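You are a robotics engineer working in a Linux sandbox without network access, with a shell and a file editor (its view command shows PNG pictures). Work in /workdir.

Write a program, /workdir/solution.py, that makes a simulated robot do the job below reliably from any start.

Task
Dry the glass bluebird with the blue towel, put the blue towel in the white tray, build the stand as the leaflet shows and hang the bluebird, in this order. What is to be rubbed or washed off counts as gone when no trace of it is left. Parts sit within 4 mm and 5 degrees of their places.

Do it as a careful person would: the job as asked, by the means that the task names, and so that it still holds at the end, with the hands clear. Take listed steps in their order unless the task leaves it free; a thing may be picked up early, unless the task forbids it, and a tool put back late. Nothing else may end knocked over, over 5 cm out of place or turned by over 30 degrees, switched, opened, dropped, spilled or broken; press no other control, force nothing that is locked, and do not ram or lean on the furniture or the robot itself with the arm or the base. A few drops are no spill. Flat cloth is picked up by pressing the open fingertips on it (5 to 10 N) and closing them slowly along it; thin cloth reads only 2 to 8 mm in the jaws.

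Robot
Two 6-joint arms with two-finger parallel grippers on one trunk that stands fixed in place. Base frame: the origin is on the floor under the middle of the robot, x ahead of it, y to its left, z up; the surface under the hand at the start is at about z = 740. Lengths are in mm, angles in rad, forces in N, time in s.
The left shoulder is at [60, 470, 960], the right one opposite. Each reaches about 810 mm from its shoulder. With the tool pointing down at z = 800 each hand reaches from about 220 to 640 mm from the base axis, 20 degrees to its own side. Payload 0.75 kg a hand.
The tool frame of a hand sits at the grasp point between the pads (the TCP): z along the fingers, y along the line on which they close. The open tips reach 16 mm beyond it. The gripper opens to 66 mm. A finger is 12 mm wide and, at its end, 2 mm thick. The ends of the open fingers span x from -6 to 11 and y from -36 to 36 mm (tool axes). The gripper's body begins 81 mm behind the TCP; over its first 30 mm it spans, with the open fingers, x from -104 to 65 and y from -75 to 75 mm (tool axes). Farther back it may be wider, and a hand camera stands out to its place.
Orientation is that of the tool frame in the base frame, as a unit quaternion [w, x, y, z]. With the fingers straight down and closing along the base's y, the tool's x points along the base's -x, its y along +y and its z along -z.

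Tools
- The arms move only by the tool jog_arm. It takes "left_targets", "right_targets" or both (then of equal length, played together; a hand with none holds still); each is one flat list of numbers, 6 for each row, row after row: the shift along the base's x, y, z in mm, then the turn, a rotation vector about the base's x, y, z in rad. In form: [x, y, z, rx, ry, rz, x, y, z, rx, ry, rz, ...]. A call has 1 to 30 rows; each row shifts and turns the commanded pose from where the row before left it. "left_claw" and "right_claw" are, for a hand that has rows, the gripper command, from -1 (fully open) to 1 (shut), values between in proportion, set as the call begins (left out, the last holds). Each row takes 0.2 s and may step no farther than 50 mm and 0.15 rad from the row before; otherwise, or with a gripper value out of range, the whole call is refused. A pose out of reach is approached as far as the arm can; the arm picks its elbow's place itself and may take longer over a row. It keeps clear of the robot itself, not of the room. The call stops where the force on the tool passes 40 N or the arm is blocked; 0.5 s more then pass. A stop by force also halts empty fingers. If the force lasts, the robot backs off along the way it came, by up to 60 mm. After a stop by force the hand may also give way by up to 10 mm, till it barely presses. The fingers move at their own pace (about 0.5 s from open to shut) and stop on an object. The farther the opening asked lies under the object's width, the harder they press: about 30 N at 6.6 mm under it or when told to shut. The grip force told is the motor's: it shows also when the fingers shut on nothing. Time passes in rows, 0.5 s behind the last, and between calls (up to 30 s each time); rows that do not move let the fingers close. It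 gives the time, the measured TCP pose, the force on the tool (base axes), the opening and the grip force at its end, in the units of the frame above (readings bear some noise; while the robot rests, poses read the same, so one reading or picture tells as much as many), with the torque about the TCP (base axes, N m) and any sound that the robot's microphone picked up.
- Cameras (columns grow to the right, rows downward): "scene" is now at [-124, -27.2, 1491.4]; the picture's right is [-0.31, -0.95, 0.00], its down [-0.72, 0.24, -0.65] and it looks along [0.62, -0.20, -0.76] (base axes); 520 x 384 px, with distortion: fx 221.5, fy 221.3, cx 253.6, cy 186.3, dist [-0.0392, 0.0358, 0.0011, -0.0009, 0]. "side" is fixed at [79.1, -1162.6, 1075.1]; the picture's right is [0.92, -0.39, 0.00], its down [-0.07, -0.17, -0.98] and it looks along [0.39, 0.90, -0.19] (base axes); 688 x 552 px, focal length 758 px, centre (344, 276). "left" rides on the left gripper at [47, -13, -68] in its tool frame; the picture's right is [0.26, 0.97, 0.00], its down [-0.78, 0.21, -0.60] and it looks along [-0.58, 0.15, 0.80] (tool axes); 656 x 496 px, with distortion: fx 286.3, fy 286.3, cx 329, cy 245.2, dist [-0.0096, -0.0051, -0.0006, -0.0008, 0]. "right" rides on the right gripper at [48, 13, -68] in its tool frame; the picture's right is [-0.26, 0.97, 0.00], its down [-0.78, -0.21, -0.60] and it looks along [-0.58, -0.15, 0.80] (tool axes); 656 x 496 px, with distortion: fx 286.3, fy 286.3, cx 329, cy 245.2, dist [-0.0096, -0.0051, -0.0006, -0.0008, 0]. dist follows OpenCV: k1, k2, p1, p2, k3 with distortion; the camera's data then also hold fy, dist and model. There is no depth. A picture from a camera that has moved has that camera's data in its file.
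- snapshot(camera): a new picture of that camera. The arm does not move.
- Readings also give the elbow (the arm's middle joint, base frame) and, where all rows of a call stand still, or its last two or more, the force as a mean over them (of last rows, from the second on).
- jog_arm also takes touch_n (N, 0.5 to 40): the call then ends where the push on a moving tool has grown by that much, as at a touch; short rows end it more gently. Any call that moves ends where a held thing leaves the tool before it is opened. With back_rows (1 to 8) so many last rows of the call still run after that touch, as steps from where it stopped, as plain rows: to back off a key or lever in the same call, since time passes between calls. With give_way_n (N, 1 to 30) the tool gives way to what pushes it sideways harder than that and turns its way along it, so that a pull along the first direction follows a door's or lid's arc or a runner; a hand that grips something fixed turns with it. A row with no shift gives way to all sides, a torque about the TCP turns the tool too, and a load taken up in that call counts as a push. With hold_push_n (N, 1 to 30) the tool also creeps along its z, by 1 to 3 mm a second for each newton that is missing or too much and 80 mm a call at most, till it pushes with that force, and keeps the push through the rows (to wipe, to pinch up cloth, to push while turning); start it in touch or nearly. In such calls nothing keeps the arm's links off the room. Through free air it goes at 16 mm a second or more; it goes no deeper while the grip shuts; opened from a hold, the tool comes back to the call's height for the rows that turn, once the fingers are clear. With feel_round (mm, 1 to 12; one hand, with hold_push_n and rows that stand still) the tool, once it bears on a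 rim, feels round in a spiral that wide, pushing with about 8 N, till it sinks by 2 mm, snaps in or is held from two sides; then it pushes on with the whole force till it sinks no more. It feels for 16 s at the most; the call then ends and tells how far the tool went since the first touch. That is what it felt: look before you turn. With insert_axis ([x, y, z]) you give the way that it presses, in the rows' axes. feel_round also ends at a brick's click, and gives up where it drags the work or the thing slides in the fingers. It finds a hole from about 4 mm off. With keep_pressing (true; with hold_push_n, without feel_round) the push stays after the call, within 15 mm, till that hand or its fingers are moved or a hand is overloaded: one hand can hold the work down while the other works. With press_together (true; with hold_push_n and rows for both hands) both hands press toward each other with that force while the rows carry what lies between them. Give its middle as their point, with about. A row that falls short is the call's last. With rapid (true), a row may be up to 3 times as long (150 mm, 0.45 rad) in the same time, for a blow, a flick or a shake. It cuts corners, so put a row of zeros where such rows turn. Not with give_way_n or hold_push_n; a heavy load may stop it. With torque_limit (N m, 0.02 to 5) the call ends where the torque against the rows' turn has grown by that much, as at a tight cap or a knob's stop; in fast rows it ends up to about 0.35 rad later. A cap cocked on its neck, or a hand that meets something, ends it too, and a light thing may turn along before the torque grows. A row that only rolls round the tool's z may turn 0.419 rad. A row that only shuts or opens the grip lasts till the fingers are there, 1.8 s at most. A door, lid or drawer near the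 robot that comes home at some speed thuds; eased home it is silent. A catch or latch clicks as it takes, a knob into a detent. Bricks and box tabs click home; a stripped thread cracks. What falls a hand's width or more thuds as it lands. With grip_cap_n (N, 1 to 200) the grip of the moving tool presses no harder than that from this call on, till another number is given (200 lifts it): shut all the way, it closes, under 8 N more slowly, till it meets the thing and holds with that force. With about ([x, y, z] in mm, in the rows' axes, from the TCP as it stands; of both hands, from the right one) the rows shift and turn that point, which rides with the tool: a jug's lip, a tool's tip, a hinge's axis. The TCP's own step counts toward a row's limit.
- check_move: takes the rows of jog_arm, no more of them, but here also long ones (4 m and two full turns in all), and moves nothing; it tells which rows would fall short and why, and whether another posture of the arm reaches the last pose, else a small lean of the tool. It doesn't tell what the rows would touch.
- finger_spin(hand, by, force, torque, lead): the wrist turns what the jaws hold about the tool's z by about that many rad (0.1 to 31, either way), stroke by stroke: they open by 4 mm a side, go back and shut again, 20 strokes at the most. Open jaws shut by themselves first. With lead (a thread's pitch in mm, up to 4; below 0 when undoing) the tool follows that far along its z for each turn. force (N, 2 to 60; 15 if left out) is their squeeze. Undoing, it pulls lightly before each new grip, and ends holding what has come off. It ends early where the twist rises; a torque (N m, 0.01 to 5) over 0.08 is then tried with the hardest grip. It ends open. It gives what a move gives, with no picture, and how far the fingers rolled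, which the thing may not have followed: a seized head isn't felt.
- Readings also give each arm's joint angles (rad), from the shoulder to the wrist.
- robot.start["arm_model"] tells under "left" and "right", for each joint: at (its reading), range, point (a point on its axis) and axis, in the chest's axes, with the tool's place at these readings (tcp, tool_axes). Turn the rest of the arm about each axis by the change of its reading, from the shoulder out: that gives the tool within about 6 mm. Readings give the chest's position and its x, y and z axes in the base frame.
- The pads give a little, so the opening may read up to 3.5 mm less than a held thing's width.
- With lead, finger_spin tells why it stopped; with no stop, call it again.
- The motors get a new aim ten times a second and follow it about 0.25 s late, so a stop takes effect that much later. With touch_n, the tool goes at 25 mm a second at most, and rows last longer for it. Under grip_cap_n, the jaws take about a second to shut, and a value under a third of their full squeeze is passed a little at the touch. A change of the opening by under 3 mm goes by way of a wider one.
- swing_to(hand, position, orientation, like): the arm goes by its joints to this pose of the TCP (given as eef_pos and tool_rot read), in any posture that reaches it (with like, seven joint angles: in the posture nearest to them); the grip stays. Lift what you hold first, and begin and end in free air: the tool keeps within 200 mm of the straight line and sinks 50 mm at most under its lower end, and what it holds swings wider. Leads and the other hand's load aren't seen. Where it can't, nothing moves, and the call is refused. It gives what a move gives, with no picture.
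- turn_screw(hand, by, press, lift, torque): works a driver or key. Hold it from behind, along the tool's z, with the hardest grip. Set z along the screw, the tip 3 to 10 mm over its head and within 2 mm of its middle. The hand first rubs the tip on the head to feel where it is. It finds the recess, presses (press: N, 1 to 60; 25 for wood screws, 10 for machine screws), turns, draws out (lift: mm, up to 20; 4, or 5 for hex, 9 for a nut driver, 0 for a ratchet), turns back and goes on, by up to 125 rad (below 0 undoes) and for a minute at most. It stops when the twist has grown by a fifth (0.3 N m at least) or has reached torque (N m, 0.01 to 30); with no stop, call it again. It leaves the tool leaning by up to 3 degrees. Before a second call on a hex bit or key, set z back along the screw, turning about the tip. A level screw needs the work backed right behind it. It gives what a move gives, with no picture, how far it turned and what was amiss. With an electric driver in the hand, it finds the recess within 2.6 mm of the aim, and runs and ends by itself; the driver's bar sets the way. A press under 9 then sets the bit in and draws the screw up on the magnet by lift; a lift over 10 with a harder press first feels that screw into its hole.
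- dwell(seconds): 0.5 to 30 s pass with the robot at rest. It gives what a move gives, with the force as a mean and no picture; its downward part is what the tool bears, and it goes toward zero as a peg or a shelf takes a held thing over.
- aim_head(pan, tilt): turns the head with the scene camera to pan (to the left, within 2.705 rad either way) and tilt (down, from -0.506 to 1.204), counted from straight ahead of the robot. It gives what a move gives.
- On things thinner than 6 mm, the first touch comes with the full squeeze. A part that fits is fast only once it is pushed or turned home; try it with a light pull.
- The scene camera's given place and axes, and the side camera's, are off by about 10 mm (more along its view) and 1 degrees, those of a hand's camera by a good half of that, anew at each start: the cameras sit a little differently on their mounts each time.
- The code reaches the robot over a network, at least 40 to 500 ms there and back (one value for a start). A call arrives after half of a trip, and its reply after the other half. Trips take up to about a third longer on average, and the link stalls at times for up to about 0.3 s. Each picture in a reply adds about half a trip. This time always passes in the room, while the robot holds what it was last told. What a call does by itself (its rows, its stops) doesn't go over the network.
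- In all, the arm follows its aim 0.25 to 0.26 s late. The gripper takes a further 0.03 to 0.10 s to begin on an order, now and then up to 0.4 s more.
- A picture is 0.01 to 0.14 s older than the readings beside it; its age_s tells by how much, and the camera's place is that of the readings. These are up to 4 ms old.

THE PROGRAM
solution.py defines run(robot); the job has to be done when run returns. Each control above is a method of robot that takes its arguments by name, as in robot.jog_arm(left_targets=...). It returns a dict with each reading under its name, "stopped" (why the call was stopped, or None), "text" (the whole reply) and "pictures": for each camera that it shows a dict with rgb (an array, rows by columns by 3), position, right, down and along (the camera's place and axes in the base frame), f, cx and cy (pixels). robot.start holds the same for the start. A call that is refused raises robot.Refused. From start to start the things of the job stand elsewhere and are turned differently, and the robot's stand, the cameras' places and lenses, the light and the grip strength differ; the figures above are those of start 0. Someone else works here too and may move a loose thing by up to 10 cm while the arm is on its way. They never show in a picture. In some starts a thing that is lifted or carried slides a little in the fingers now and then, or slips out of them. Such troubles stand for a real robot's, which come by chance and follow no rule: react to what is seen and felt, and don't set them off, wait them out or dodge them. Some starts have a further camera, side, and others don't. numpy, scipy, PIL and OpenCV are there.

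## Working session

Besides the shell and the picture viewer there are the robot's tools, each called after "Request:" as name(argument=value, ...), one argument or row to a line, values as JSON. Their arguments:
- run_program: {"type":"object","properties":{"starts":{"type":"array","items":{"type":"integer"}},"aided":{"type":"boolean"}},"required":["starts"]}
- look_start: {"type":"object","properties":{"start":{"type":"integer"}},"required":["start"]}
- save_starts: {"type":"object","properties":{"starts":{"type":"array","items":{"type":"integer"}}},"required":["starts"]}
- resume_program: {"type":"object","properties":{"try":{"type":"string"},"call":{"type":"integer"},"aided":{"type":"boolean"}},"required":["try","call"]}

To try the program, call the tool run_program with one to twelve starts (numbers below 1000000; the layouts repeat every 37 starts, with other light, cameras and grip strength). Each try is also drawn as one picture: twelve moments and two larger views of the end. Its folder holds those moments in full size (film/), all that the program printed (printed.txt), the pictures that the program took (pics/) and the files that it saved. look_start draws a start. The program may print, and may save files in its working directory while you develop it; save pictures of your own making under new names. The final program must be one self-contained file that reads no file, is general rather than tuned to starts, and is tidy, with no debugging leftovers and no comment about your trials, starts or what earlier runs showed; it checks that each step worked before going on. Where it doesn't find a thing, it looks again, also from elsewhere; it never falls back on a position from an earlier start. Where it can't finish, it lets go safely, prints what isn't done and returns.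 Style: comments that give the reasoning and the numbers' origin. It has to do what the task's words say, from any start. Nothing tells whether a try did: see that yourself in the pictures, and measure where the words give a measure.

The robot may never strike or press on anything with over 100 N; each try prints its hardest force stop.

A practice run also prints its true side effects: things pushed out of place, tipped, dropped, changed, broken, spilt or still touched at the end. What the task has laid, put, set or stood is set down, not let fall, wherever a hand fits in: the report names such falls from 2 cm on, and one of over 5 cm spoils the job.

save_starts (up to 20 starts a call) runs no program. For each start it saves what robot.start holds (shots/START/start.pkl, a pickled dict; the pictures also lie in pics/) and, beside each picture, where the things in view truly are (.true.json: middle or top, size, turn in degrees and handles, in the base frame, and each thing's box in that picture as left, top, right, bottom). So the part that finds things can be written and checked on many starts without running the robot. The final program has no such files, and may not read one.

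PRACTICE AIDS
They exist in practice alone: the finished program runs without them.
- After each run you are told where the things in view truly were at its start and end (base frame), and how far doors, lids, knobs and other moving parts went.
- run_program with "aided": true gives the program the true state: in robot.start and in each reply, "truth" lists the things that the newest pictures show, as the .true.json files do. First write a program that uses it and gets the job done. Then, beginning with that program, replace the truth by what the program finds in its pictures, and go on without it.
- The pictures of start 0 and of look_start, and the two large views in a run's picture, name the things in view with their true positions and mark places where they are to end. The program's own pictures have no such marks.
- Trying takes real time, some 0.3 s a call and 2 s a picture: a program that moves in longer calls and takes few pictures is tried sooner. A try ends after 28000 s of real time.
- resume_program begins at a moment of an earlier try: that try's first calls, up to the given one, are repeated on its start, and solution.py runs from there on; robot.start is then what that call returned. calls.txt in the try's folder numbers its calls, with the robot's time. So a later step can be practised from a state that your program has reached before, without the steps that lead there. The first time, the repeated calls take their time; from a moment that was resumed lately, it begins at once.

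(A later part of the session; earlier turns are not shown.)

```bash
cd /workdir && cat src/h_hands.py
```

```text
# ----------------------------------------------------------------------------------------------
# Picking up, setting down and lining up
# ----------------------------------------------------------------------------------------------
BACK = pose((0, 0, -35))        # from a grasp to where the hand begins its straight way in
RISE = 45.0                     # lifts an upright clear of its 32 mm deep hole
RELAY = 4.0                     # the cost of setting a thing down to take it anew
PINCH = 12.0                    # from the towel's grasp to 8 mm under it: the arm gives about 1 mm for each newton


class Goals:
    """Poses that a thing may be brought to, each with a cost. It comes from lead away, and must be
    held within span of its origin."""

    def __init__(self, poses, costs=0.0, lead=RISE * EZ, span=np.inf):
        self.poses, self.costs, self.lead, self.span = np.reshape(poses, (-1, 4, 4)), np.zeros(len(poses)) + costs, lead, span


class Hands(Rig):
    def __init__(self, robot):
        super().__init__(robot)
        self.taken_from = {}
        self.failed = {name: np.zeros(len(kind_of(name).grasps.holds)) for name in ("towel", "base", *SEATS)}    # tries, for each hold

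    def go(self, arm, T, margin=18.0, speed=180.0):
        """Travels to T; the other arm makes room if it must."""
        q = inverse(arm.side, T)
        if arm.room(q) < min(30, arm.room(q, ("other arm",)) - 1):
            self.park(arm.other)
        if not arm.travel(T, margin, speed):
            self.park(arm.other)
            if not any(arm.travel(T, less, speed) for less in (margin, margin / 2)):
                raise Trouble("no free way for the %s arm" % arm.side)

    def strains(self, arm, name, places, grasps, slack=0.0, lead=RISE * EZ):
        """For each of the thing's places and each grasp, the strain there, backed off and lead away."""
        T = np.asarray(places)[:, None] @ grasps
        return arm.worst_strain([T, T @ BACK, shifted(T, lead)], kind_of(name).grasps.opening, (name,), slack)

    def grasp_poses(self, name):
        kind, place = kind_of(name), self.belief[name]
        return kind.grasps.over(place, max(TABLE, at(place, kind.corners)[:, 2].min()))

    def pick_costs(self, arm, name):
        """For each hold the least cost of taking the thing where it is, and the grasp that has it."""
        kind, place, (T, rise) = kind_of(name), self.belief[name], self.grasp_poses(name)
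        grasps, starts = kind.grasps, shifted(T, BACK[2, 3] * kind.grasps.ways @ place[:3, :3].T)
        cost = grasps.costs + 0.3 * rise + arm.worst_strain([T, starts, shifted(T, RISE * EZ)], grasps.openings, (name, "towel"))
        boxes = self.obstacles((name, "table", "towel"))
        for share in (0.0, 0.5):        # the closing fingers must not catch anything else
            k = np.isfinite(cost)
            if k.any():
                openings = share * grasps.openings[k] + (1 - share) * grasps.widths[grasps.hold[k]]
                cost[k] += np.where(clearance(moved_balls(T[k], finger_balls(openings)), boxes) > -0.3, 0, np.inf)
        k = np.isfinite(cost) & (grasps.slants > 0)
        if k.any():         # the thing must not swing into another as it is squared up
            before, after = moved_balls(place, kind.balls), moved_balls(T[k] @ inv(grasps.holds[grasps.hold[k]]), kind.balls)
            gaps = np.minimum(clearance(after, boxes), clearance((before + after) / 2, boxes))
            cost[k] += np.where(gaps > min(8, clearance(before, boxes) - 1), 0, np.inf)
        cost = cost.reshape(len(grasps.holds), -1)
        return cost.min(1) + 2 * self.failed[name], cost.argmin(1) + cost.shape[1] * np.arange(len(cost))

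    def goal_costs(self, arm, name, goals, holds, slack=0.0):
        """For each goal and each hold."""
        cost = self.strains(arm, name, goals.poses, holds, slack, goals.lead) + goals.costs[:, None]
        return np.where(np.linalg.norm(holds[:, :3, 3], axis=1) < goals.span, cost, np.inf)

    def put_costs(self, arm, name, goals, which):
        """For each hold in which, the least cost of bringing the thing to a goal."""
        holds = kind_of(name).grasps.holds
        cost = np.full(len(holds), np.inf)
        cost[which] = self.goal_costs(arm, name, goals, holds[which]).min(0, initial=np.inf)
        return cost

    def choose(self, name, goals, picks):
        """The cost, arm and grasp that best suit both the thing's present place and a goal. The
        dearer picks are only reckoned with if they might still win."""
        best, least = (np.inf, None, None), min(cost.min() for cost, _ in picks.values())
        for (low, high), arm in itertools.product(((0, least + 1), (least + 1, np.inf)), picks):
            cost, grasp = picks[arm]
            cost = cost + self.put_costs(arm, name, goals, (cost >= low) & (cost < min(high, best[0] - 0.5)))
            if cost.min() < best[0]:
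                best = cost.min(), arm, grasp[cost.argmin()]
        return best

    def holder_of(self, name):
        return next((arm for arm in self.arms if arm.held == name), None)

    def free_places(self, name, drop=0.0):
        """Places to lay the thing down (drop over the table), and the cost of each. Half of them are chosen to
        suit the way it is held, or can be taken. The draw is fixed, so that a planned place comes up again."""
        kind, n, rng, holder = kind_of(name), 6000, np.random.default_rng(0), self.holder_of(name)
        home, soft = self.taken_from[name] if holder else self.belief[name], name == "towel"
        near = np.linspace(0, 1, n)[:, None] ** 1.5 * rng.normal(size=(n, 3)) * (200, 200, 1 if soft else 6)
        places = pose(np.c_[home[:2, 3] + near[:, :2], np.full(n, TABLE + drop)], about(2, yaw_of(home) + near[:, 2]))
        places = places @ rng.choice(kind.rests, n) @ rng.choice(kind.same, n)
        corners, luck = at(places, kind.corners)[..., :2], 12 * rng.random(n)
        gaps = np.full(n, -np.inf)
        inside = np.all((corners > self.low - 5) & (corners < np.minimum(self.high + 5, (680, 1e4))), (1, 2))
        if inside.any():
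            gaps[inside] = clearance(moved_balls(places[inside], kind.balls), self.obstacles((name, "table")))
        order = np.argsort(luck - np.minimum(gaps, 30))[:1000]
        order, suits = order[gaps[order] > (-6 if soft else 8)], []
        for arm in [holder] if holder else self.arms:
            if holder:
                holds = inv(self.belief.value[name])[None]
            else:
                cost = self.pick_costs(arm, name)[0]
                holds = kind.grasps.holds[np.argsort(cost)[:min(10, np.isfinite(cost).sum())]]
            suits.append(np.isfinite(self.strains(arm, name, places[order], holds, 1.5 if holder else 0.0)).any(1))
        half = {"towel": 30, "hook": 350}.get(name, 100)      # the hook has many ways to lie
        order = np.union1d(order[:half], order[np.any(suits, 0)][:half])
        return places[order], RELAY + 8 / (gaps[order] + 10)

    def relay(self, name, costs):
        """costs(arm, holds wanted) is what each hold costs at one end of the thing's way. Returns
        the free places with their costs from that end, and the holds' costs with up to two of these
        places in between."""
        grasps, (places, fees) = kind_of(name).grasps, self.free_places(name)
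        steps = {arm: self.strains(arm, name, places, grasps.holds) for arm in self.arms}
        costs = {arm: costs(arm, np.isfinite(steps[arm]).any(0)) for arm in self.arms}
        for _ in range(2):
            value = fees + np.min([(steps[arm] + costs[arm]).min(1) for arm in self.arms], 0)
            costs = {arm: np.minimum(costs[arm], grasps.hold_costs + (steps[arm] + value[:, None]).min(0, initial=np.inf)) for arm in self.arms}
        return Goals(places[np.isfinite(value)], value[np.isfinite(value)]), costs

    def stations(self, name, goals):
        """Free places, each with the cost of going on from there to the goals."""
        return self.relay(name, lambda arm, wanted: kind_of(name).grasps.hold_costs + self.put_costs(arm, name, goals, wanted))[0]

    def best_goal(self, arm, goals):
        """The goal that suits the way the thing is really held, or None."""
        cost = self.goal_costs(arm, arm.held, goals, inv(self.belief.value[arm.held])[None], 1.5)[:, 0]
        return goals.poses[cost.argmin()] if np.isfinite(cost).any() else None

    def free_hands(self, keep=None):
        for arm in self.arms:
            if arm.held and arm.held != keep:
                self.put_by(arm, Goals([self.taken_from[arm.held]]))

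    def check_neighbours(self, name):
        """A falling thing or a groping hand may have pushed the tray or the base."""
        for other in ("tray", "base"):
            if self.gap(name, other) < 45:
                self.belief.loosen(other, lying(10, 0.08))
                self.locate(other)

    def fetch(self, name, goals):
        """Gets the thing into a hand so that it can go to one of the goals, if need be by laying it
        down on the way. Returns the arm and that goal."""
        self.free_hands(name)
        for _ in range(8):
            arm = self.holder_of(name)
            if arm:
                goal = self.best_goal(arm, goals)
                if goal is not None:
                    return arm, goal
                self.put_by(arm, goals)
            self.locate(name)
            if name in self.strayed or self.failed[name].any():
                self.check_neighbours(name)
            picks = {arm: self.pick_costs(arm, name) for arm in self.arms}
            best = self.choose(name, goals, picks)
            if best[0] > 2 * RELAY:
                best = min(best, self.choose(name, self.stations(name, goals), picks), key=lambda option: option[0])
            if not np.isfinite(best[0]):
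                break
            self.take(best[1], name, best[2])
        raise Trouble("no hand can get a fitting hold of the %s" % name)

    def take(self, arm, name, k):
        """Takes the thing with its grasp k. A hold that fails is less likely to be chosen again."""
        hold, self.taken_from[name] = kind_of(name).grasps.hold[k], self.belief[name]
        G = inv(self.belief[name]) @ self.grasp_poses(name)[0][k]
        self.failed[name][hold] += 1
        if name == "towel":
            self.pinch(arm, G)
        else:
            self.reach_for(arm, name, G, k)
            self.grip(arm, name, k)
        self.failed[name][hold] -= 1

    def reach_for(self, arm, name, G, k):
        """Brings the open hand to G in the thing's frame, looking at the thing at each stage."""
        belief, grasps, planned = self.belief, kind_of(name).grasps, self.belief[name]
        start, close, brink = (shifted(G, back * grasps.ways[k]) for back in (BACK[2, 3], -18, -6))
        arm.jaws(grasps.openings[k])
        self.go(arm, planned @ start)
        arm.way_back = [arm.tool]
        for stage in (close, G):
            if not self.spot([arm.look()], name):
                raise Trouble("the %s is not where it was" % name)
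            change = gap_between(planned @ G, belief[name] @ G)
            if norm(change[:3]) > 15 or norm(change[3:]) > 0.25:
                raise Trouble("the %s has been moved" % name)
            if stage is G:      # a short last step ends truer than a long one
                if arm.miss(belief[name] @ close) > grasps.openings[k] / 10:
                    arm.settle(belief[name] @ close, 1.2)
                arm.line(belief[name] @ brink, speed=30)
            arm.line(belief[name] @ stage, speed=30)
        fit = self.edge_fit([arm.look()], name)
        if not self.trusted(fit) and fit.count > 30 and fit.share < 0.3:
            raise Trouble("the %s has shifted under the fingers" % name)
        if arm.miss(belief[name] @ G) > 0.8:
            arm.settle(belief[name] @ G)

    def grip(self, arm, name, k):
        """Shuts the jaws, and lifts the thing unless it is the base."""
        belief, grasps, place, tool = self.belief, kind_of(name).grasps, self.belief[name], arm.tool
        width, slant, seated = grasps.widths[grasps.hold[k]], grasps.slants[k], belief.parent[name]
        off = gap_between(np.eye(4), inv(tool) @ place @ grasps.poses[k]) * (1, 0, 1, 0, 1, 0)     # the pads square it up
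        self.touching = True
        if slant:       # under so low a cap the jaws close slowly, and the thing swings round gently
            arm.jaws(0, grip_cap_n=6)
        arm.jaws(0, grip_cap_n=200)
        if not -4.0 < arm.opening - width < 1.9:
            raise Trouble("the jaws read %.1f mm on the %s" % (arm.opening, name))
        held = nudged(np.eye(4), off) @ inv(grasps.holds[grasps.hold[k]])
        belief.put(name, held, spread_about(vec(1.5, 0.2, 1.5, 0, 0.04, 0) + (0.012 + 0.5 * slant) * vec(8, 0, 8, 1, 0.3, 1), held[:3, 3]), arm.side)
        arm.held, arm.least_gap, arm.setbacks = name, max(width - 8, 1.0), 0
        if name != "base":
            self.lift(arm, RISE)
            if not self.check_hold(arm) and not seated:
                self.touching = True
                arm.line(tool, speed=25)
                self.let_go(arm, place, loose(5, 0.1))
                raise Trouble("the %s did not sit in the jaws as it should" % name)

    def lift(self, arm, height):
        arm.way_back = [shifted(arm.tool, height * EZ)]
        arm.line(shifted(arm.tool, 10 * EZ), speed=20)
        arm.line(*arm.way_back)
        self.touching = False

    def pinch(self, arm, G):
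        """The open fingertips press on the cloth and close along it in steps."""
        belief = self.belief
        arm.jaws(66)
        self.go(arm, shifted(belief["towel"] @ G, 60 * EZ))
        sight, = self.sights([arm.look()], "towel")
        blue, seen = sight.read(self.cloth, sight.view.colours["blue"])
        if np.sum(seen & (blue < 0.2)) > 0.3 * seen.sum():
            raise Trouble("the towel is not where it was")
        arm.way_back, self.touching = [arm.tool], True
        arm.line(shifted(belief["towel"] @ G, -PINCH * EZ))
        for opening in (50, 35, 20, 8, 0):
            arm.jaws(opening)
        if arm.opening < 0.8:
            raise Trouble("the fingers shut on no cloth")
        belief.put("towel", inv(G), loose(5, 0.1), arm.side)
        arm.held, arm.least_gap = "towel", 0.6
        self.lift(arm, 70)

    def check_hold(self, arm):
        """Sees anew how the thing sits between the pads, for it may have slid or turned there."""
        name, belief, view, best = arm.held, self.belief, arm.look(), None
        before, held = belief.state(), belief.value[name]
        near, far, askew = (spread_about(vec(slide, across, slide, tip, swing, tip), held[:3, 3])
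                            for slide, across, swing, tip in ((2.5, 0.1, 0.04, 0.005), (9, 0.1, 0.15, 0.005), (4, 2, 0.1, 0.12)))
        rolled = [(held @ KINDS["bar"].twins[1], far, 8, 0.05)] if name == "bar" else []
        for T, spread, tries, handicap in [(held, near, 3, 0.0), (held, far, 16, 0.12), (held, askew, 16, 0.2), *rolled]:
            belief.restore(before)
            belief.value[name] = T
            belief.loosen(name, spread)
            fit = self.edge_fit([view], name, tries)
            merit = fit.score - handicap * fit.count        # the likelier guess wins a near tie
            if best is None or (merit > best[0] and fit.share > 0.55):
                best = merit, fit, belief.state()
        belief.restore(best[2])
        return self.trusted(best[1], 0.45)

    def tool_for(self, arm, place):
        """The tool pose that puts the held thing at place."""
        return place @ inv(self.belief.value[arm.held])

    def let_go(self, arm, T, spread, parent=None):
        """Opens the jaws and backs off; the thing is then taken to be at T in the parent's frame."""
        name, arm.held = arm.held, None
        self.belief.put(name, T, spread, parent)
        arm.way_back = [shifted(arm.tool, 60 * EZ) if name == "towel" else arm.tool @ BACK]
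        arm.jaws(min(arm.opening + kind_of(name).grasps.play - 2, 66))
        arm.line(*arm.way_back)
        self.touching, arm.way_on = False, []

    def set_down(self, arm, place):
        name = arm.held
        self.go(arm, self.tool_for(arm, shifted(place, (70 if name == "towel" else RISE) * EZ)), 35 if name == "towel" else 18)
        if name != "towel":
            self.check_hold(arm)
        arm.way_back = [arm.tool]
        arm.line(self.tool_for(arm, shifted(place, 5 * EZ)))
        self.touching = True
        arm.line(self.tool_for(arm, shifted(place, -1.5 * EZ)), speed=15)
        self.let_go(arm, place, loose(3, 0.12) if name == "hook" else lying(4, 0.08))
        self.note(name)

    def put_by(self, arm, goals):
        """Lays the held thing on the table, where it can best be taken on to the goals. If the
        fingertips would meet the table first, it is let go a few millimetres above it."""
        name = arm.held
        place = self.best_goal(arm, self.stations(name, goals))
        if place is not None:
            return self.set_down(arm, place)
        for drop in (0, 4, 9, 16):
            place = self.best_goal(arm, Goals(*self.free_places(name, drop)))
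            if place is not None:
                self.set_down(arm, place)
                return self.lose(name)
        raise Trouble("there is no free place for the %s" % name)

    def watch(self, watcher, name, point, target, distance):
        """Takes the watcher to where it learns most about how a point of one thing lies to the target."""
        known = np.linalg.inv(self.belief.between(name, point, target) + 0.01 * np.eye(3))

        def worth(lines):       # from 17 to 45 degrees up: flatter hides the holes, steeper the part's end
            e, blur = unit(lines), 0.1 + 0.0012 * np.linalg.norm(lines, axis=1)
            left = np.linalg.inv(known + (np.eye(3) - e[:, :, None] * e[:, None, :]) / blur[:, None, None] ** 2)
            slope = np.maximum(0.3 - e[:, 2], e[:, 2] - 0.7).clip(0)
            return -0.8 * np.log(left[:, 0, 0] + left[:, 1, 1] + 0.3 * left[:, 2, 2]) - 8 * slope

        spots = at(self.belief[name], point) + np.vstack([np.zeros(3), 18 * np.eye(3), -18 * np.eye(3)])
        return self.view(watcher, spots, distance, worth, (target, name))

    def recover(self):
        """Takes the hands out of touch the way they came."""
        for arm in self.arms:
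            way, arm.way_back, arm.way_on = arm.way_back, [], []
            try:
                if arm.held == "base":
                    self.let_go(arm, flat(*self.belief["base"][:2, 3], yaw_of(self.belief["base"])), lying(8, 0.12))
                elif way:
                    if not arm.held and arm.value("grasp_force") > 3:
                        arm.jaws(min(arm.opening + 14, 66))
                    arm.line(*way, speed=30)
                    self.touching = False
                    arm.settle(way[-1], 3.0)
            except Trouble as trouble:
                print("Backing off:", trouble)
        self.touching = False
```

```bash
cd /workdir && cat src/i_job.py
```

```text
# ----------------------------------------------------------------------------------------------
# The job
# ----------------------------------------------------------------------------------------------
# The way of the ring's middle in the hook's frame: from in front of the tip down into the dip.
RING_WAY = np.array([(0, -84, 8), (0, -54, 8), (0, -48, 8), (0, -40, 5.5), WIRE[2]])
# The panes' middles in an order that keeps the fingertips on the glass. They stay over the block
# too, for pressing on the overhang would tip the bird.
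WIPE_TOUR = np.clip([PANES[k][1].mean(0) for k in (3, 0, 3, 1, 2, 5, 6, 13, 7, 8, 11, 12, 13, 10, 9, 4, 3)], (-30, -62, 0), (30, 48, 9))
WIPE_TOUR[1, 1] = 48
TOUCH_HEIGHT = 7.5  # of the fingertips over the block when they rest on the bird with the cloth between
# Dry panes stay under 0.045 and wet ones pass 0.1; the small head pane is mostly lead, which shines by itself.
WET = np.where(np.arange(len(PANES)) == 9, 0.16, 0.06)


def goals_of(name, stand):
    """Where a part may go, for a base at stand. The bar must not be held over its holes. The bird
    may come a little turned or with its tail forward, since it swings true by itself. It faces the
    front, unless it has fallen on its face; the glass is the same from behind."""
    if name != "bird":
        return Goals(stand @ PARTS[name] @ kind_of(name).same, 0.0, (60 if name in RODS else 50) * EZ, 62 if name == "bar" else np.inf)
    swings = list(itertools.product((0, -0.2, 0.2), (0, 0.17), (np.eye(4), FACE_DOWN)))
    return Goals([stand @ PARTS["hook"] @ pose(WIRE[2], about(2, yaw) @ about(0, np.pi / 2 - lean)) @ pose(-RING) @ face for yaw, lean, face in swings],
                 [4 * abs(yaw) + 4 * lean + 3 * (face is FACE_DOWN) for yaw, lean, face in swings], stand[:3, :3] @ (RING_WAY[0] - WIRE[2]))


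def stand_up_to(name, stand):
    """The base and the parts that are in place before this one."""
    return [("base", stand)] + [(part, stand @ T) for part, T in itertools.takewhile(lambda item: item[0] != name, PARTS.items())]


def drags(starts, rng):
    """For each start (x, y, yaw) a random way to drag the base by one socket: straight, round and
    straight again. It is too heavy to lift, and turns about its far end like a trailer; 30 mm or
    more of pull for each radian let the grip follow that. Returns the ends held and the ways."""
    n = len(starts)
    end, angle = rng.choice((-1, 1), n), rng.uniform(-2.2, 2.2, (n, 1))
    first, then, radius = (rng.uniform(low, 130, (n, 1)).clip(least) for low, least in ((-130, 0), (0, 0), (-50, 30)))
    angle *= rng.random((n, 1)) ** 0.4
    pulls = np.hstack([np.tile(part, count) / count for part, count in ((first, 6), (radius * np.abs(angle), 20), (then, 6))])
    yaws = starts[:, 2:] + angle * ramp(np.arange(33), 6, 26)
    ahead = end[:, None, None] * np.stack([np.cos(yaws), np.sin(yaws)], -1)
    tails = np.cumsum(np.concatenate([starts[:, None, :2] - 100 * ahead[:, :1], pulls[..., None] * ahead[:, 1:]], 1), 1)
    return end, np.concatenate([tails + 100 * ahead, yaws[..., None]], -1)


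def socket_distance(states, end, side):
    """From a shoulder, seen from above."""
    sockets = states[..., :2] + SOCKET_X * np.asarray(end)[..., None] * np.stack([np.cos(states[..., 2]), np.sin(states[..., 2])], -1)
    return np.linalg.norm(sockets - SHOULDER[side][:2], axis=-1)


def planar(states):
    return pose(np.concatenate([states[..., :2], np.full(states.shape[:-1] + (1,), TABLE)], -1), about(2, states[..., 2]))


class Job(Hands):
    site = np.eye(4)        # where the base has been set ready

    def tray_goals(self):
        """The towel's long side goes along the tray's."""
        return Goals([self.belief["tray"] @ pose((0, 0, 8), about(2, a)) for a in (-np.pi / 2, np.pi / 2)])

    def wipe(self, depth):
        belief = self.belief
        self.free_hands()
        if "towel" not in self.lost:        # a fallen towel may hide the bird
            self.locate("bird")
            if belief["bird"][2, 2] < 0.99:     # it has been tipped
                self.set_down(*self.fetch("bird", Goals([shifted(belief["block"], BLOCK_TOP * EZ)])))
        tour = at(belief["bird"], WIPE_TOUR * (1, 1, 0) + (TOUCH_HEIGHT - 4) * EZ)
        far = tour[np.linalg.norm(tour - SHOULDER["left"], axis=1).argmax()]
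        turns = about(2, degrees(0, 360, 15))
        arm, _ = self.fetch("towel", Goals(pose(far + 4 * EZ, turns)))
        ways = self.tool_for(arm, pose(tour, turns[:, None]))
        turned = np.linalg.norm(turn_of(ways[:, 0, :3, :3] @ arm.tool[:3, :3].T), axis=1)
        way = ways[np.argmin(arm.strain(ways, 2, ("bird", "block"), 1.5).max(1) + 0.1 * turned)]
        self.go(arm, shifted(way[0], 70 * EZ), 35)
        self.touching = True
        way = shifted(way, -depth * EZ)
        for strokes in (way[:1], way[1:], way[-2::-1]):
            arm.way_back = [shifted(strokes[-1], 70 * EZ)]
            arm.line(*strokes, speed=35)
        self.lift(arm, 70)
        self.put_by(arm, self.tray_goals())

    def wet_panes(self):
        """Looks at the bird closely from several sides. A lamp's reflection shows from one side only
        and a bead from all, so the views vote on each pane; one that none shows counts as wet."""
        self.locate("bird")
        views, wet, dry = [], np.zeros(len(PANES)), np.zeros(len(PANES))
        for _ in range(5):
            points = at(self.belief["bird"], grid((-45, 40), (-70, 0, 60), BIRD_FACE))
            for view in self.overview(points, 130, views, 1.5):
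                views.append(view)
                if self.match(view, "bird", 4):
                    view.camera = self.belief[view.name]
                    reading = glints(view, self.belief["bird"])
                    wet, dry = wet + (reading >= WET), dry + (reading < WET)
            if np.all(np.maximum(wet, dry) >= 2):
                break
        return int(np.sum(wet >= dry))

    def dry_bird(self):
        """Each further round presses harder: 5 mm under the touch gives some 6 N."""
        for depth in (5.0, 7.0, 8.0):
            self.attempt(self.wipe, depth)
            if not self.attempt(self.wet_panes):
                return
        print("Some panes of the bluebird still glint after three rounds of wiping.")

    def stow_towel(self):
        self.locate("tray")
        self.set_down(*self.fetch("towel", self.tray_goals()))
        self.locate("tray")
        self.locate("towel")
        if np.any(np.abs(at(inv(self.belief["tray"]), self.cloth)[:, :2]) > TRAY_HALF, axis=1).mean() > 0.04:
            raise Trouble("the towel hangs over the tray's rim")

    def footprints(self, *ignore):
        """Points along the outlines of all that the base could run into."""
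        points = []
        for name in set(self.things()) - {"base", "bird", *RODS, *ignore}:
            for box in kind_of(name).solids:
                (hx, hy, hz), T = box.half, self.belief[name] @ box.frame
                points += [at(T, border(-hx, hx, -hy, hy, z, 12)) for z in (-hz, hz)[:1 + (name in ("hook", "bar"))]]
        return np.vstack(points)[:, :2].astype(np.float32)

    def slab_gaps(self, ways, points):
        """The least gap between the slab and the points, or the front of the known table, along each way."""
        gaps = []
        for x, y, yaw in np.moveaxis(ways.astype(np.float32), 0, -1)[..., None]:
            c, s, dx, dy = np.cos(yaw), np.sin(yaw), points[:, 0] - x, points[:, 1] - y
            apart = np.maximum(np.abs(c * dx + s * dy) - 100, np.abs(c * dy - s * dx) - 45).min(1)
            gaps.append(np.minimum(apart, (x - 100 * np.abs(c) - 45 * np.abs(s))[:, 0] - self.low[0] + 10))
        return np.array(gaps).T

    def build_cost(self, stand, picks, limit=np.inf):
        """How well the hands could build the stand and hang the bird with the base at stand."""
        total = 3 * ramp(at(stand, RING_WAY[0])[0], 330, 250)       # glass is not carried near the table's front edge
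        for name in ("bird", "hook", "bar", *RODS[::-1]):
            with self.without("base"), self.reserving(stand_up_to(name, stand)):
                total += self.choose(name, goals_of(name, stand), picks[name])[0]
            if total >= limit:
                return np.inf
        return total

    def drag_grasp(self, end, way):
        """The cost, arm and grasp for one drag."""
        grasps, options = KINDS["base"].grasps, []
        which = np.flatnonzero(grasps.poses[:, 0, 3] * end > 0)
        for arm in self.arms:
            cost, able = grasps.costs[which], np.arange(len(which))
            worst = self.strains(arm, "base", planar(way[[0, -1]]), grasps.poses[which]).max(0)
            able = able[np.isfinite(worst)]
            worst[able] = np.maximum(worst[able], arm.strain(planar(way[4:-1:4])[:, None] @ grasps.poses[which[able]], 35, ("base",)).max(0, initial=0))
            options.append(((cost + worst).min(), arm, which[(cost + worst).argmin()]))
        return min(options, key=lambda option: option[0])

    def drag_plans(self):
        """Random plans of up to three drags that keep clear of things and within 700 mm of a shoulder,
        each as (cost, ends held, ways). They are grouped by where they lead, the cheapest first."""
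        start, cells = vec(*self.belief["base"][:2, 3], yaw_of(self.belief["base"])), {}
        points = self.footprints()
        points = points[np.linalg.norm(points - start[:2], axis=1) < 380]
        least = min(12.0, self.slab_gaps(start[None, None], points)[0, 0] - 1)
        level = [(0.0, [], [])]
        for _ in range(3):
            parents = [level[k] for k in self.rng.integers(len(level), size=2000)]
            ends, ways = drags(np.array([ways[-1][-1] if ways else start for _, _, ways in parents]), self.rng)
            gaps = self.slab_gaps(ways, points)
            far = np.min([np.maximum.accumulate(socket_distance(ways, ends[:, None], side), 1) for side in SHOULDER], 0)
            counts = np.logical_and.accumulate((gaps > least) & (far < 700), 1).sum(1)
            for (cost, before, earlier), end, way, gap, reach, count in zip(parents, ends, ways, gaps, far, counts):
                for n in range(count, 4, -4):
                    length = np.linalg.norm(np.diff(way[:n] * (1, 1, 100), axis=0), axis=1).sum()
                    own = 1.5 + length / 300 + 15 / (gap[3:n].min().clip(0) + 5) + 15 / (gap[n - 1].clip(0) + 5) + 2 * ramp(reach[n - 1], 590, 700)
                    if length > 20:
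                        cell = tuple(np.round(vec(*way[n - 1, :2], wrap(way[n - 1, 2])) / (25, 25, 0.2)))
                        cells.setdefault(cell, []).append((cost + own, before + [end], earlier + [way[:n]]))
            cells = {cell: sorted(plans, key=lambda plan: plan[0])[:4] for cell, plans in cells.items()}
            level = [plans[0] for plans in cells.values()] or level
        return list(cells.values())

    def plan_base(self, picks, limit):
        """The cheapest plan that ends in a place fit for building; None if none comes under the limit."""
        groups = self.drag_plans() if limit > 5 else []
        if not groups:
            return None
        # The whole cost takes long to reckon, so the places are first sorted by what asks most of them:
        # hanging the bird, and the right arm's reach to the farther socket.
        states = np.array([plans[0][2][-1][-1] for plans in groups])
        hung = planar(states) @ goals_of("bird", np.eye(4)).poses[0]
        with self.without("base"):
            hanging = [(self.strains(arm, "bird", hung, KINDS["bird"].grasps.holds[cheap]) + cost[cheap]).min(1)
                       for arm, (cost, _) in picks["bird"].items() for cheap in [np.argsort(cost)[:14]]]
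        reaching = np.maximum(*[socket_distance(states, end, "right") for end in (-1, 1)])
        rank = [plans[0][0] for plans in groups] + np.min(hanging, 0) + np.maximum(reaching - 560, 0) / 15
        best, reckoned = None, 0
        for k in np.argsort(rank)[:min(200, np.isfinite(rank).sum())]:
            for cost, ends, ways in groups[k]:
                cost += sum(0.5 * self.drag_grasp(end, way)[0] for end, way in zip(ends, ways))
                if cost < limit:
                    cost, reckoned = cost + self.build_cost(planar(ways[-1][-1]), picks, limit - cost), reckoned + 1
                    if cost < limit:
                        best, limit = (cost, ends, ways), cost
                    break
            if reckoned >= (24 if np.isfinite(limit) else 120):
                break
        return best

    def part_picks(self, name):
        """What each hold of a part costs each arm. The hook and the bar may be laid down on the way
        and taken anew, and whichever hinders the other is taken first."""
        with self.without(*{"bar": ["hook"], "hook": ["bar"]}.get(name, [])):
            picks = {arm: self.pick_costs(arm, name) for arm in self.arms}
            costs = self.relay(name, lambda arm, _: picks[arm][0])[1] if name in ("hook", "bar") else {arm: picks[arm][0] for arm in self.arms}
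        if not np.isfinite(list(costs.values())).any():        # then it tells nothing about where to build
            costs = {arm: kind_of(name).grasps.hold_costs for arm in self.arms}
        return {arm: (costs[arm], picks[arm][1]) for arm in self.arms}

    def drag(self, end, way):
        cost, arm, k = self.drag_grasp(end, way)
        self.take(arm, "base", k)
        way = way[np.r_[True, np.any(np.diff(way, axis=0) != 0, axis=1)]]
        arm.line(*(planar(way[1:]) @ KINDS["base"].grasps.poses[k]), speed=70)
        self.recover()

    def set_aside(self, name, stand, keep_off=()):
        """Moves a loose part out of the way, to where it can later be taken for its place."""
        with self.reserving([*stand_up_to(name, stand), *keep_off]):
            stations = self.stations(name, goals_of(name, stand))
        self.set_down(*self.fetch(name, stations))

    def place_base(self):
        """The bird has to come from the name plate's side, so the base is turned and pulled to where
        the arms can work on it. After each drag it is looked at and the rest planned anew."""
        for _ in range(7):
            self.locate("base")
            picks = {name: self.part_picks(name) for name in ("bird", *PARTS)}
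            here = self.build_cost(self.belief["base"], picks)
            plan = self.plan_base(picks, here - 1)
            loose_parts = [name for name in ("hook", "bar") if norm(self.belief[name][:3, 3] - self.belief["base"][:3, 3]) < 330]
            with self.without(*loose_parts):
                cleared = self.plan_base(picks, (plan[0] if plan else here) - 2 * RELAY) if loose_parts else None
            if (plan or cleared) and any(arm.held for arm in self.arms):
                self.free_hands()
                continue
            if cleared:
                swept = np.vstack(cleared[2])
                in_way = [name for name in loose_parts if self.slab_gaps(swept[None], self.footprints(*set(self.things()) - {name})).min() < 25]
                for name in in_way:
                    self.set_aside(name, planar(swept[-1]), [("base", T @ pose((0, y, 0))) for T in planar(swept[::4]) for y in (-20, 20)])
                plan = cleared
            if plan is None:
                if np.isfinite(here):
                    self.site = self.belief["base"]
                    return
                raise Trouble("no place to build the stand was found")
            self.drag(plan[1][0], plan[2][0])
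        raise Trouble("the base did not come to a place fit for building")

    def line_up(self, arm, joints, distance, limit=0.45):
        """The other hand looks till each joint (a point of the held thing, and the part that it meets)
        is known to within limit across."""
        name = arm.held
        for point, target in joints:
            good = 0
            for _ in range(5):
                view = self.watch(arm.other, name, point, target, distance)
                if view is None:
                    continue
                seen = self.match_stand(view, name)
                good += target in seen and name in seen
                if good > (len(joints) == 1) and np.linalg.eigvalsh(self.belief.between(name, point, target)[:2, :2]).max() < limit ** 2:
                    break
            if not good:
                raise Trouble("the %s and the %s could not be seen together" % (name, target))

    def match_stand(self, view, held):
        """Matches all that has been built, then the held part; returns what was seen."""
        return [name for name in ("base", *filter(self.mounted, PARTS), held) if self.match(view, name)]

    def insert(self, arm, place, depth, joints, distance):
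        """Puts the held part in and lets go. place(h) is its pose h above where it begins to enter."""
        name = arm.held
        self.go(arm, self.tool_for(arm, place(30)))
        self.check_hold(arm)
        seated = self.tool_for(arm, place(-depth))
        arm.way_back, arm.way_on = [self.tool_for(arm, place(30))], [seated, seated @ BACK]
        arm.line(self.tool_for(arm, place(13)))
        self.line_up(arm, joints, distance)
        for height in (5, 2):
            arm.line(self.tool_for(arm, place(height)), speed=20)
            self.match_stand(arm.other.look(), name)

        def sunk():
            return -gap_between(place(0), self.belief[name])[2]

        # The command goes on past the mouth: a part that missed it stays behind and presses with a few newtons.
        self.touching = True
        arm.line(self.tool_for(arm, place(-8)), speed=15)
        if sunk() < 3.5:
            arm.send([arm.command] * 2, hold_push_n=8, feel_round=4, insert_axis=[0, 0, -1])
            if sunk() < 3.5:
                raise Trouble("the %s did not find its hole" % name)
        arm.line(self.tool_for(arm, place(-depth - 4)), speed=20)
        if sunk() < depth - 3:
            arm.send([arm.command] * 10, hold_push_n=14, insert_axis=[0, 0, -1])
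            if sunk() < depth - 9:
                raise Trouble("the %s sticks %.0f mm above its seat" % (name, depth - sunk()))
        # The fingers may have cocked it or met the stand; then it slides the last bit once they open.
        T, spread, parent = SEATS[name]
        self.let_go(arm, T, spread + max(depth - sunk(), 0) * np.r_[EZ, 0, 0, 0], parent)

    def fit_rod(self, name):
        belief = self.belief
        arm, goal = self.fetch(name, goals_of(name, belief["base"]))
        goal = inv(belief["base"]) @ goal
        self.insert(arm, lambda h: belief["base"] @ shifted(goal, (SOCKET_TOP - SEAT + h) * EZ), SOCKET_TOP - SEAT, [(np.zeros(3), "base")], 140)

    def hook_hinders(self):
        """Whether the hook lies against the bar, or where the fingers have to go."""
        def least_cost():
            return min(self.pick_costs(arm, "bar")[0].min() for arm in self.arms)

        with self.without("hook"):
            unhindered = least_cost()
        return self.gap("hook", "bar") < 4 or least_cost() > unhindered + RELAY

    def fit_bar(self):
        belief = self.belief
        if not self.holder_of("bar") and "hook" not in self.lost and self.hook_hinders():
            self.set_aside("hook", belief["base"])
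        arm, goal = self.fetch("bar", goals_of("bar", belief["base"]))
        flip = (inv(belief["base"]) @ goal)[:3, :3]

        def place(h):
            a, b = (at(belief[rod], (0, 0, ROD_LENGTH)) for rod in RODS)
            return pose((a + b) / 2 + (BAR_HALF + h) * EZ, about(2, np.arctan2(b[1] - a[1], b[0] - a[0])) @ flip)

        self.insert(arm, place, ROD_LENGTH - ROD_SHOULDER, [(flip.T @ (PARTS[rod][0, 3], 0, -BAR_HALF), rod) for rod in RODS], 140)
        for rod in RODS:
            belief.loosen(rod, vec(0, 0, 0, 0.008, 0.008, 0))

    def fit_hook(self):
        belief = self.belief
        arm, _ = self.fetch("hook", goals_of("hook", belief["base"]))
        self.insert(arm, lambda h: belief["bar"] @ pose((0, 0, BAR_HALF + PEG + h)), PEG, [(-PEG * EZ, "bar")], 120)
        belief.loosen("bar", vec(1.5, 1.5, 0.1, 0.01, 0.001, 0.01))

    def hang_bird(self):
        belief = self.belief
        arm, goal = self.fetch("bird", goals_of("bird", belief["base"]))
        lean = (inv(belief["base"]) @ goal)[:3, :3]

        def tool(ring_place):
            return self.tool_for(arm, pose(at(belief["hook"], ring_place), belief["base"][:3, :3] @ lean) @ pose(-RING))

        self.go(arm, tool(RING_WAY[0]), speed=100)
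        self.check_hold(arm)
        arm.way_back, arm.way_on = [arm.tool], [tool(WIRE[2] - 10 * EZ)]
        arm.line(tool(RING_WAY[1]))
        self.line_up(arm, [(RING, "hook")], 170, 0.8)
        self.match_stand(arm.look(), "bird")
        arm.way_back = [tool(p) for p in RING_WAY[::-1]]
        for p in RING_WAY[2:]:
            arm.line(tool(p), speed=15)
        # Only a ring that is on the wire holds the hand up when that is sent 7 mm lower.
        self.touching = True
        arm.line(tool(WIRE[2] - (RING_DROP + 7) * EZ), speed=15)
        below = WIRE[2, 2] - at(inv(belief["hook"]), at(belief["bird"], RING))[2]
        if below > RING_DROP + 5:
            raise Trouble("the bluebird's ring missed the hook")
        arm.line(tool(WIRE[2] - (below - 0.5) * EZ), speed=15)
        seat, *rest = SEATS["bird"]
        self.let_go(arm, seat @ FACE_DOWN if lean[1, 2] > 0 else seat, *rest)

    def mounted(self, name):
        """Whether it is in its seat and, for the stand's parts, all the way down: they may be off by 4 mm."""
        T, _, parent = SEATS[name]
        return self.belief.parent[name] == parent and (name == "bird" or self.belief.value[name][2, 3] < T[2, 3] + 3)

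    def mount(self, name):
        arm = self.holder_of(name)
        if arm:         # a try has failed: someone may have moved the base, or at the third time the hold is at fault
            arm.setbacks += 1
            self.locate("base")
            if arm.setbacks >= 3:
                self.put_by(arm, goals_of(name, self.belief["base"]))
        if name == RODS[0] and norm(self.belief["base"][:3, 3] - self.site[:3, 3]) > 20:
            self.place_base()
        if name in self.lost:
            self.locate(name)
        if not self.mounted(name):
            {"bar": self.fit_bar, "hook": self.fit_hook, "bird": self.hang_bird}.get(name, lambda: self.fit_rod(name))()
        self.locate(name)
        if not self.mounted(name):
            raise Trouble("the %s is not at its place" % name)

    def attempt(self, step, *arguments):
        """Each step takes up from whatever state it finds, so after a trouble it is simply begun again."""
        for tries_left in range(11, -1, -1):
            try:
                return step(*arguments)
            except Trouble as trouble:
                print("Trouble:", trouble)
                self.recover()
                if not tries_left:
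                    raise

    def withdraw(self):
        """Lays down whatever is still held and takes both hands clear."""
        for step, *arguments in ((self.free_hands,), (self.park, self.left), (self.park, self.right)):
            try:
                step(*arguments)
            except Trouble as trouble:
                print("Withdrawing:", trouble)


def run(robot):
    job = Job(robot)
    steps = [("find the things", job.attempt, job.survey), ("dry the bluebird", job.dry_bird),
             ("put the towel in the tray", job.attempt, job.stow_towel), ("set the base ready", job.attempt, job.place_base),
             *[("fit the " + name, job.attempt, job.mount, name) for name in PARTS], ("hang the bluebird", job.attempt, job.mount, "bird")]
    for k, (_, step, *arguments) in enumerate(steps):
        try:
            step(*arguments)
        except Trouble:
            print("Not done: " + "; ".join(title for title, *_ in steps[k:]) + ".")
            break
    job.withdraw()
```

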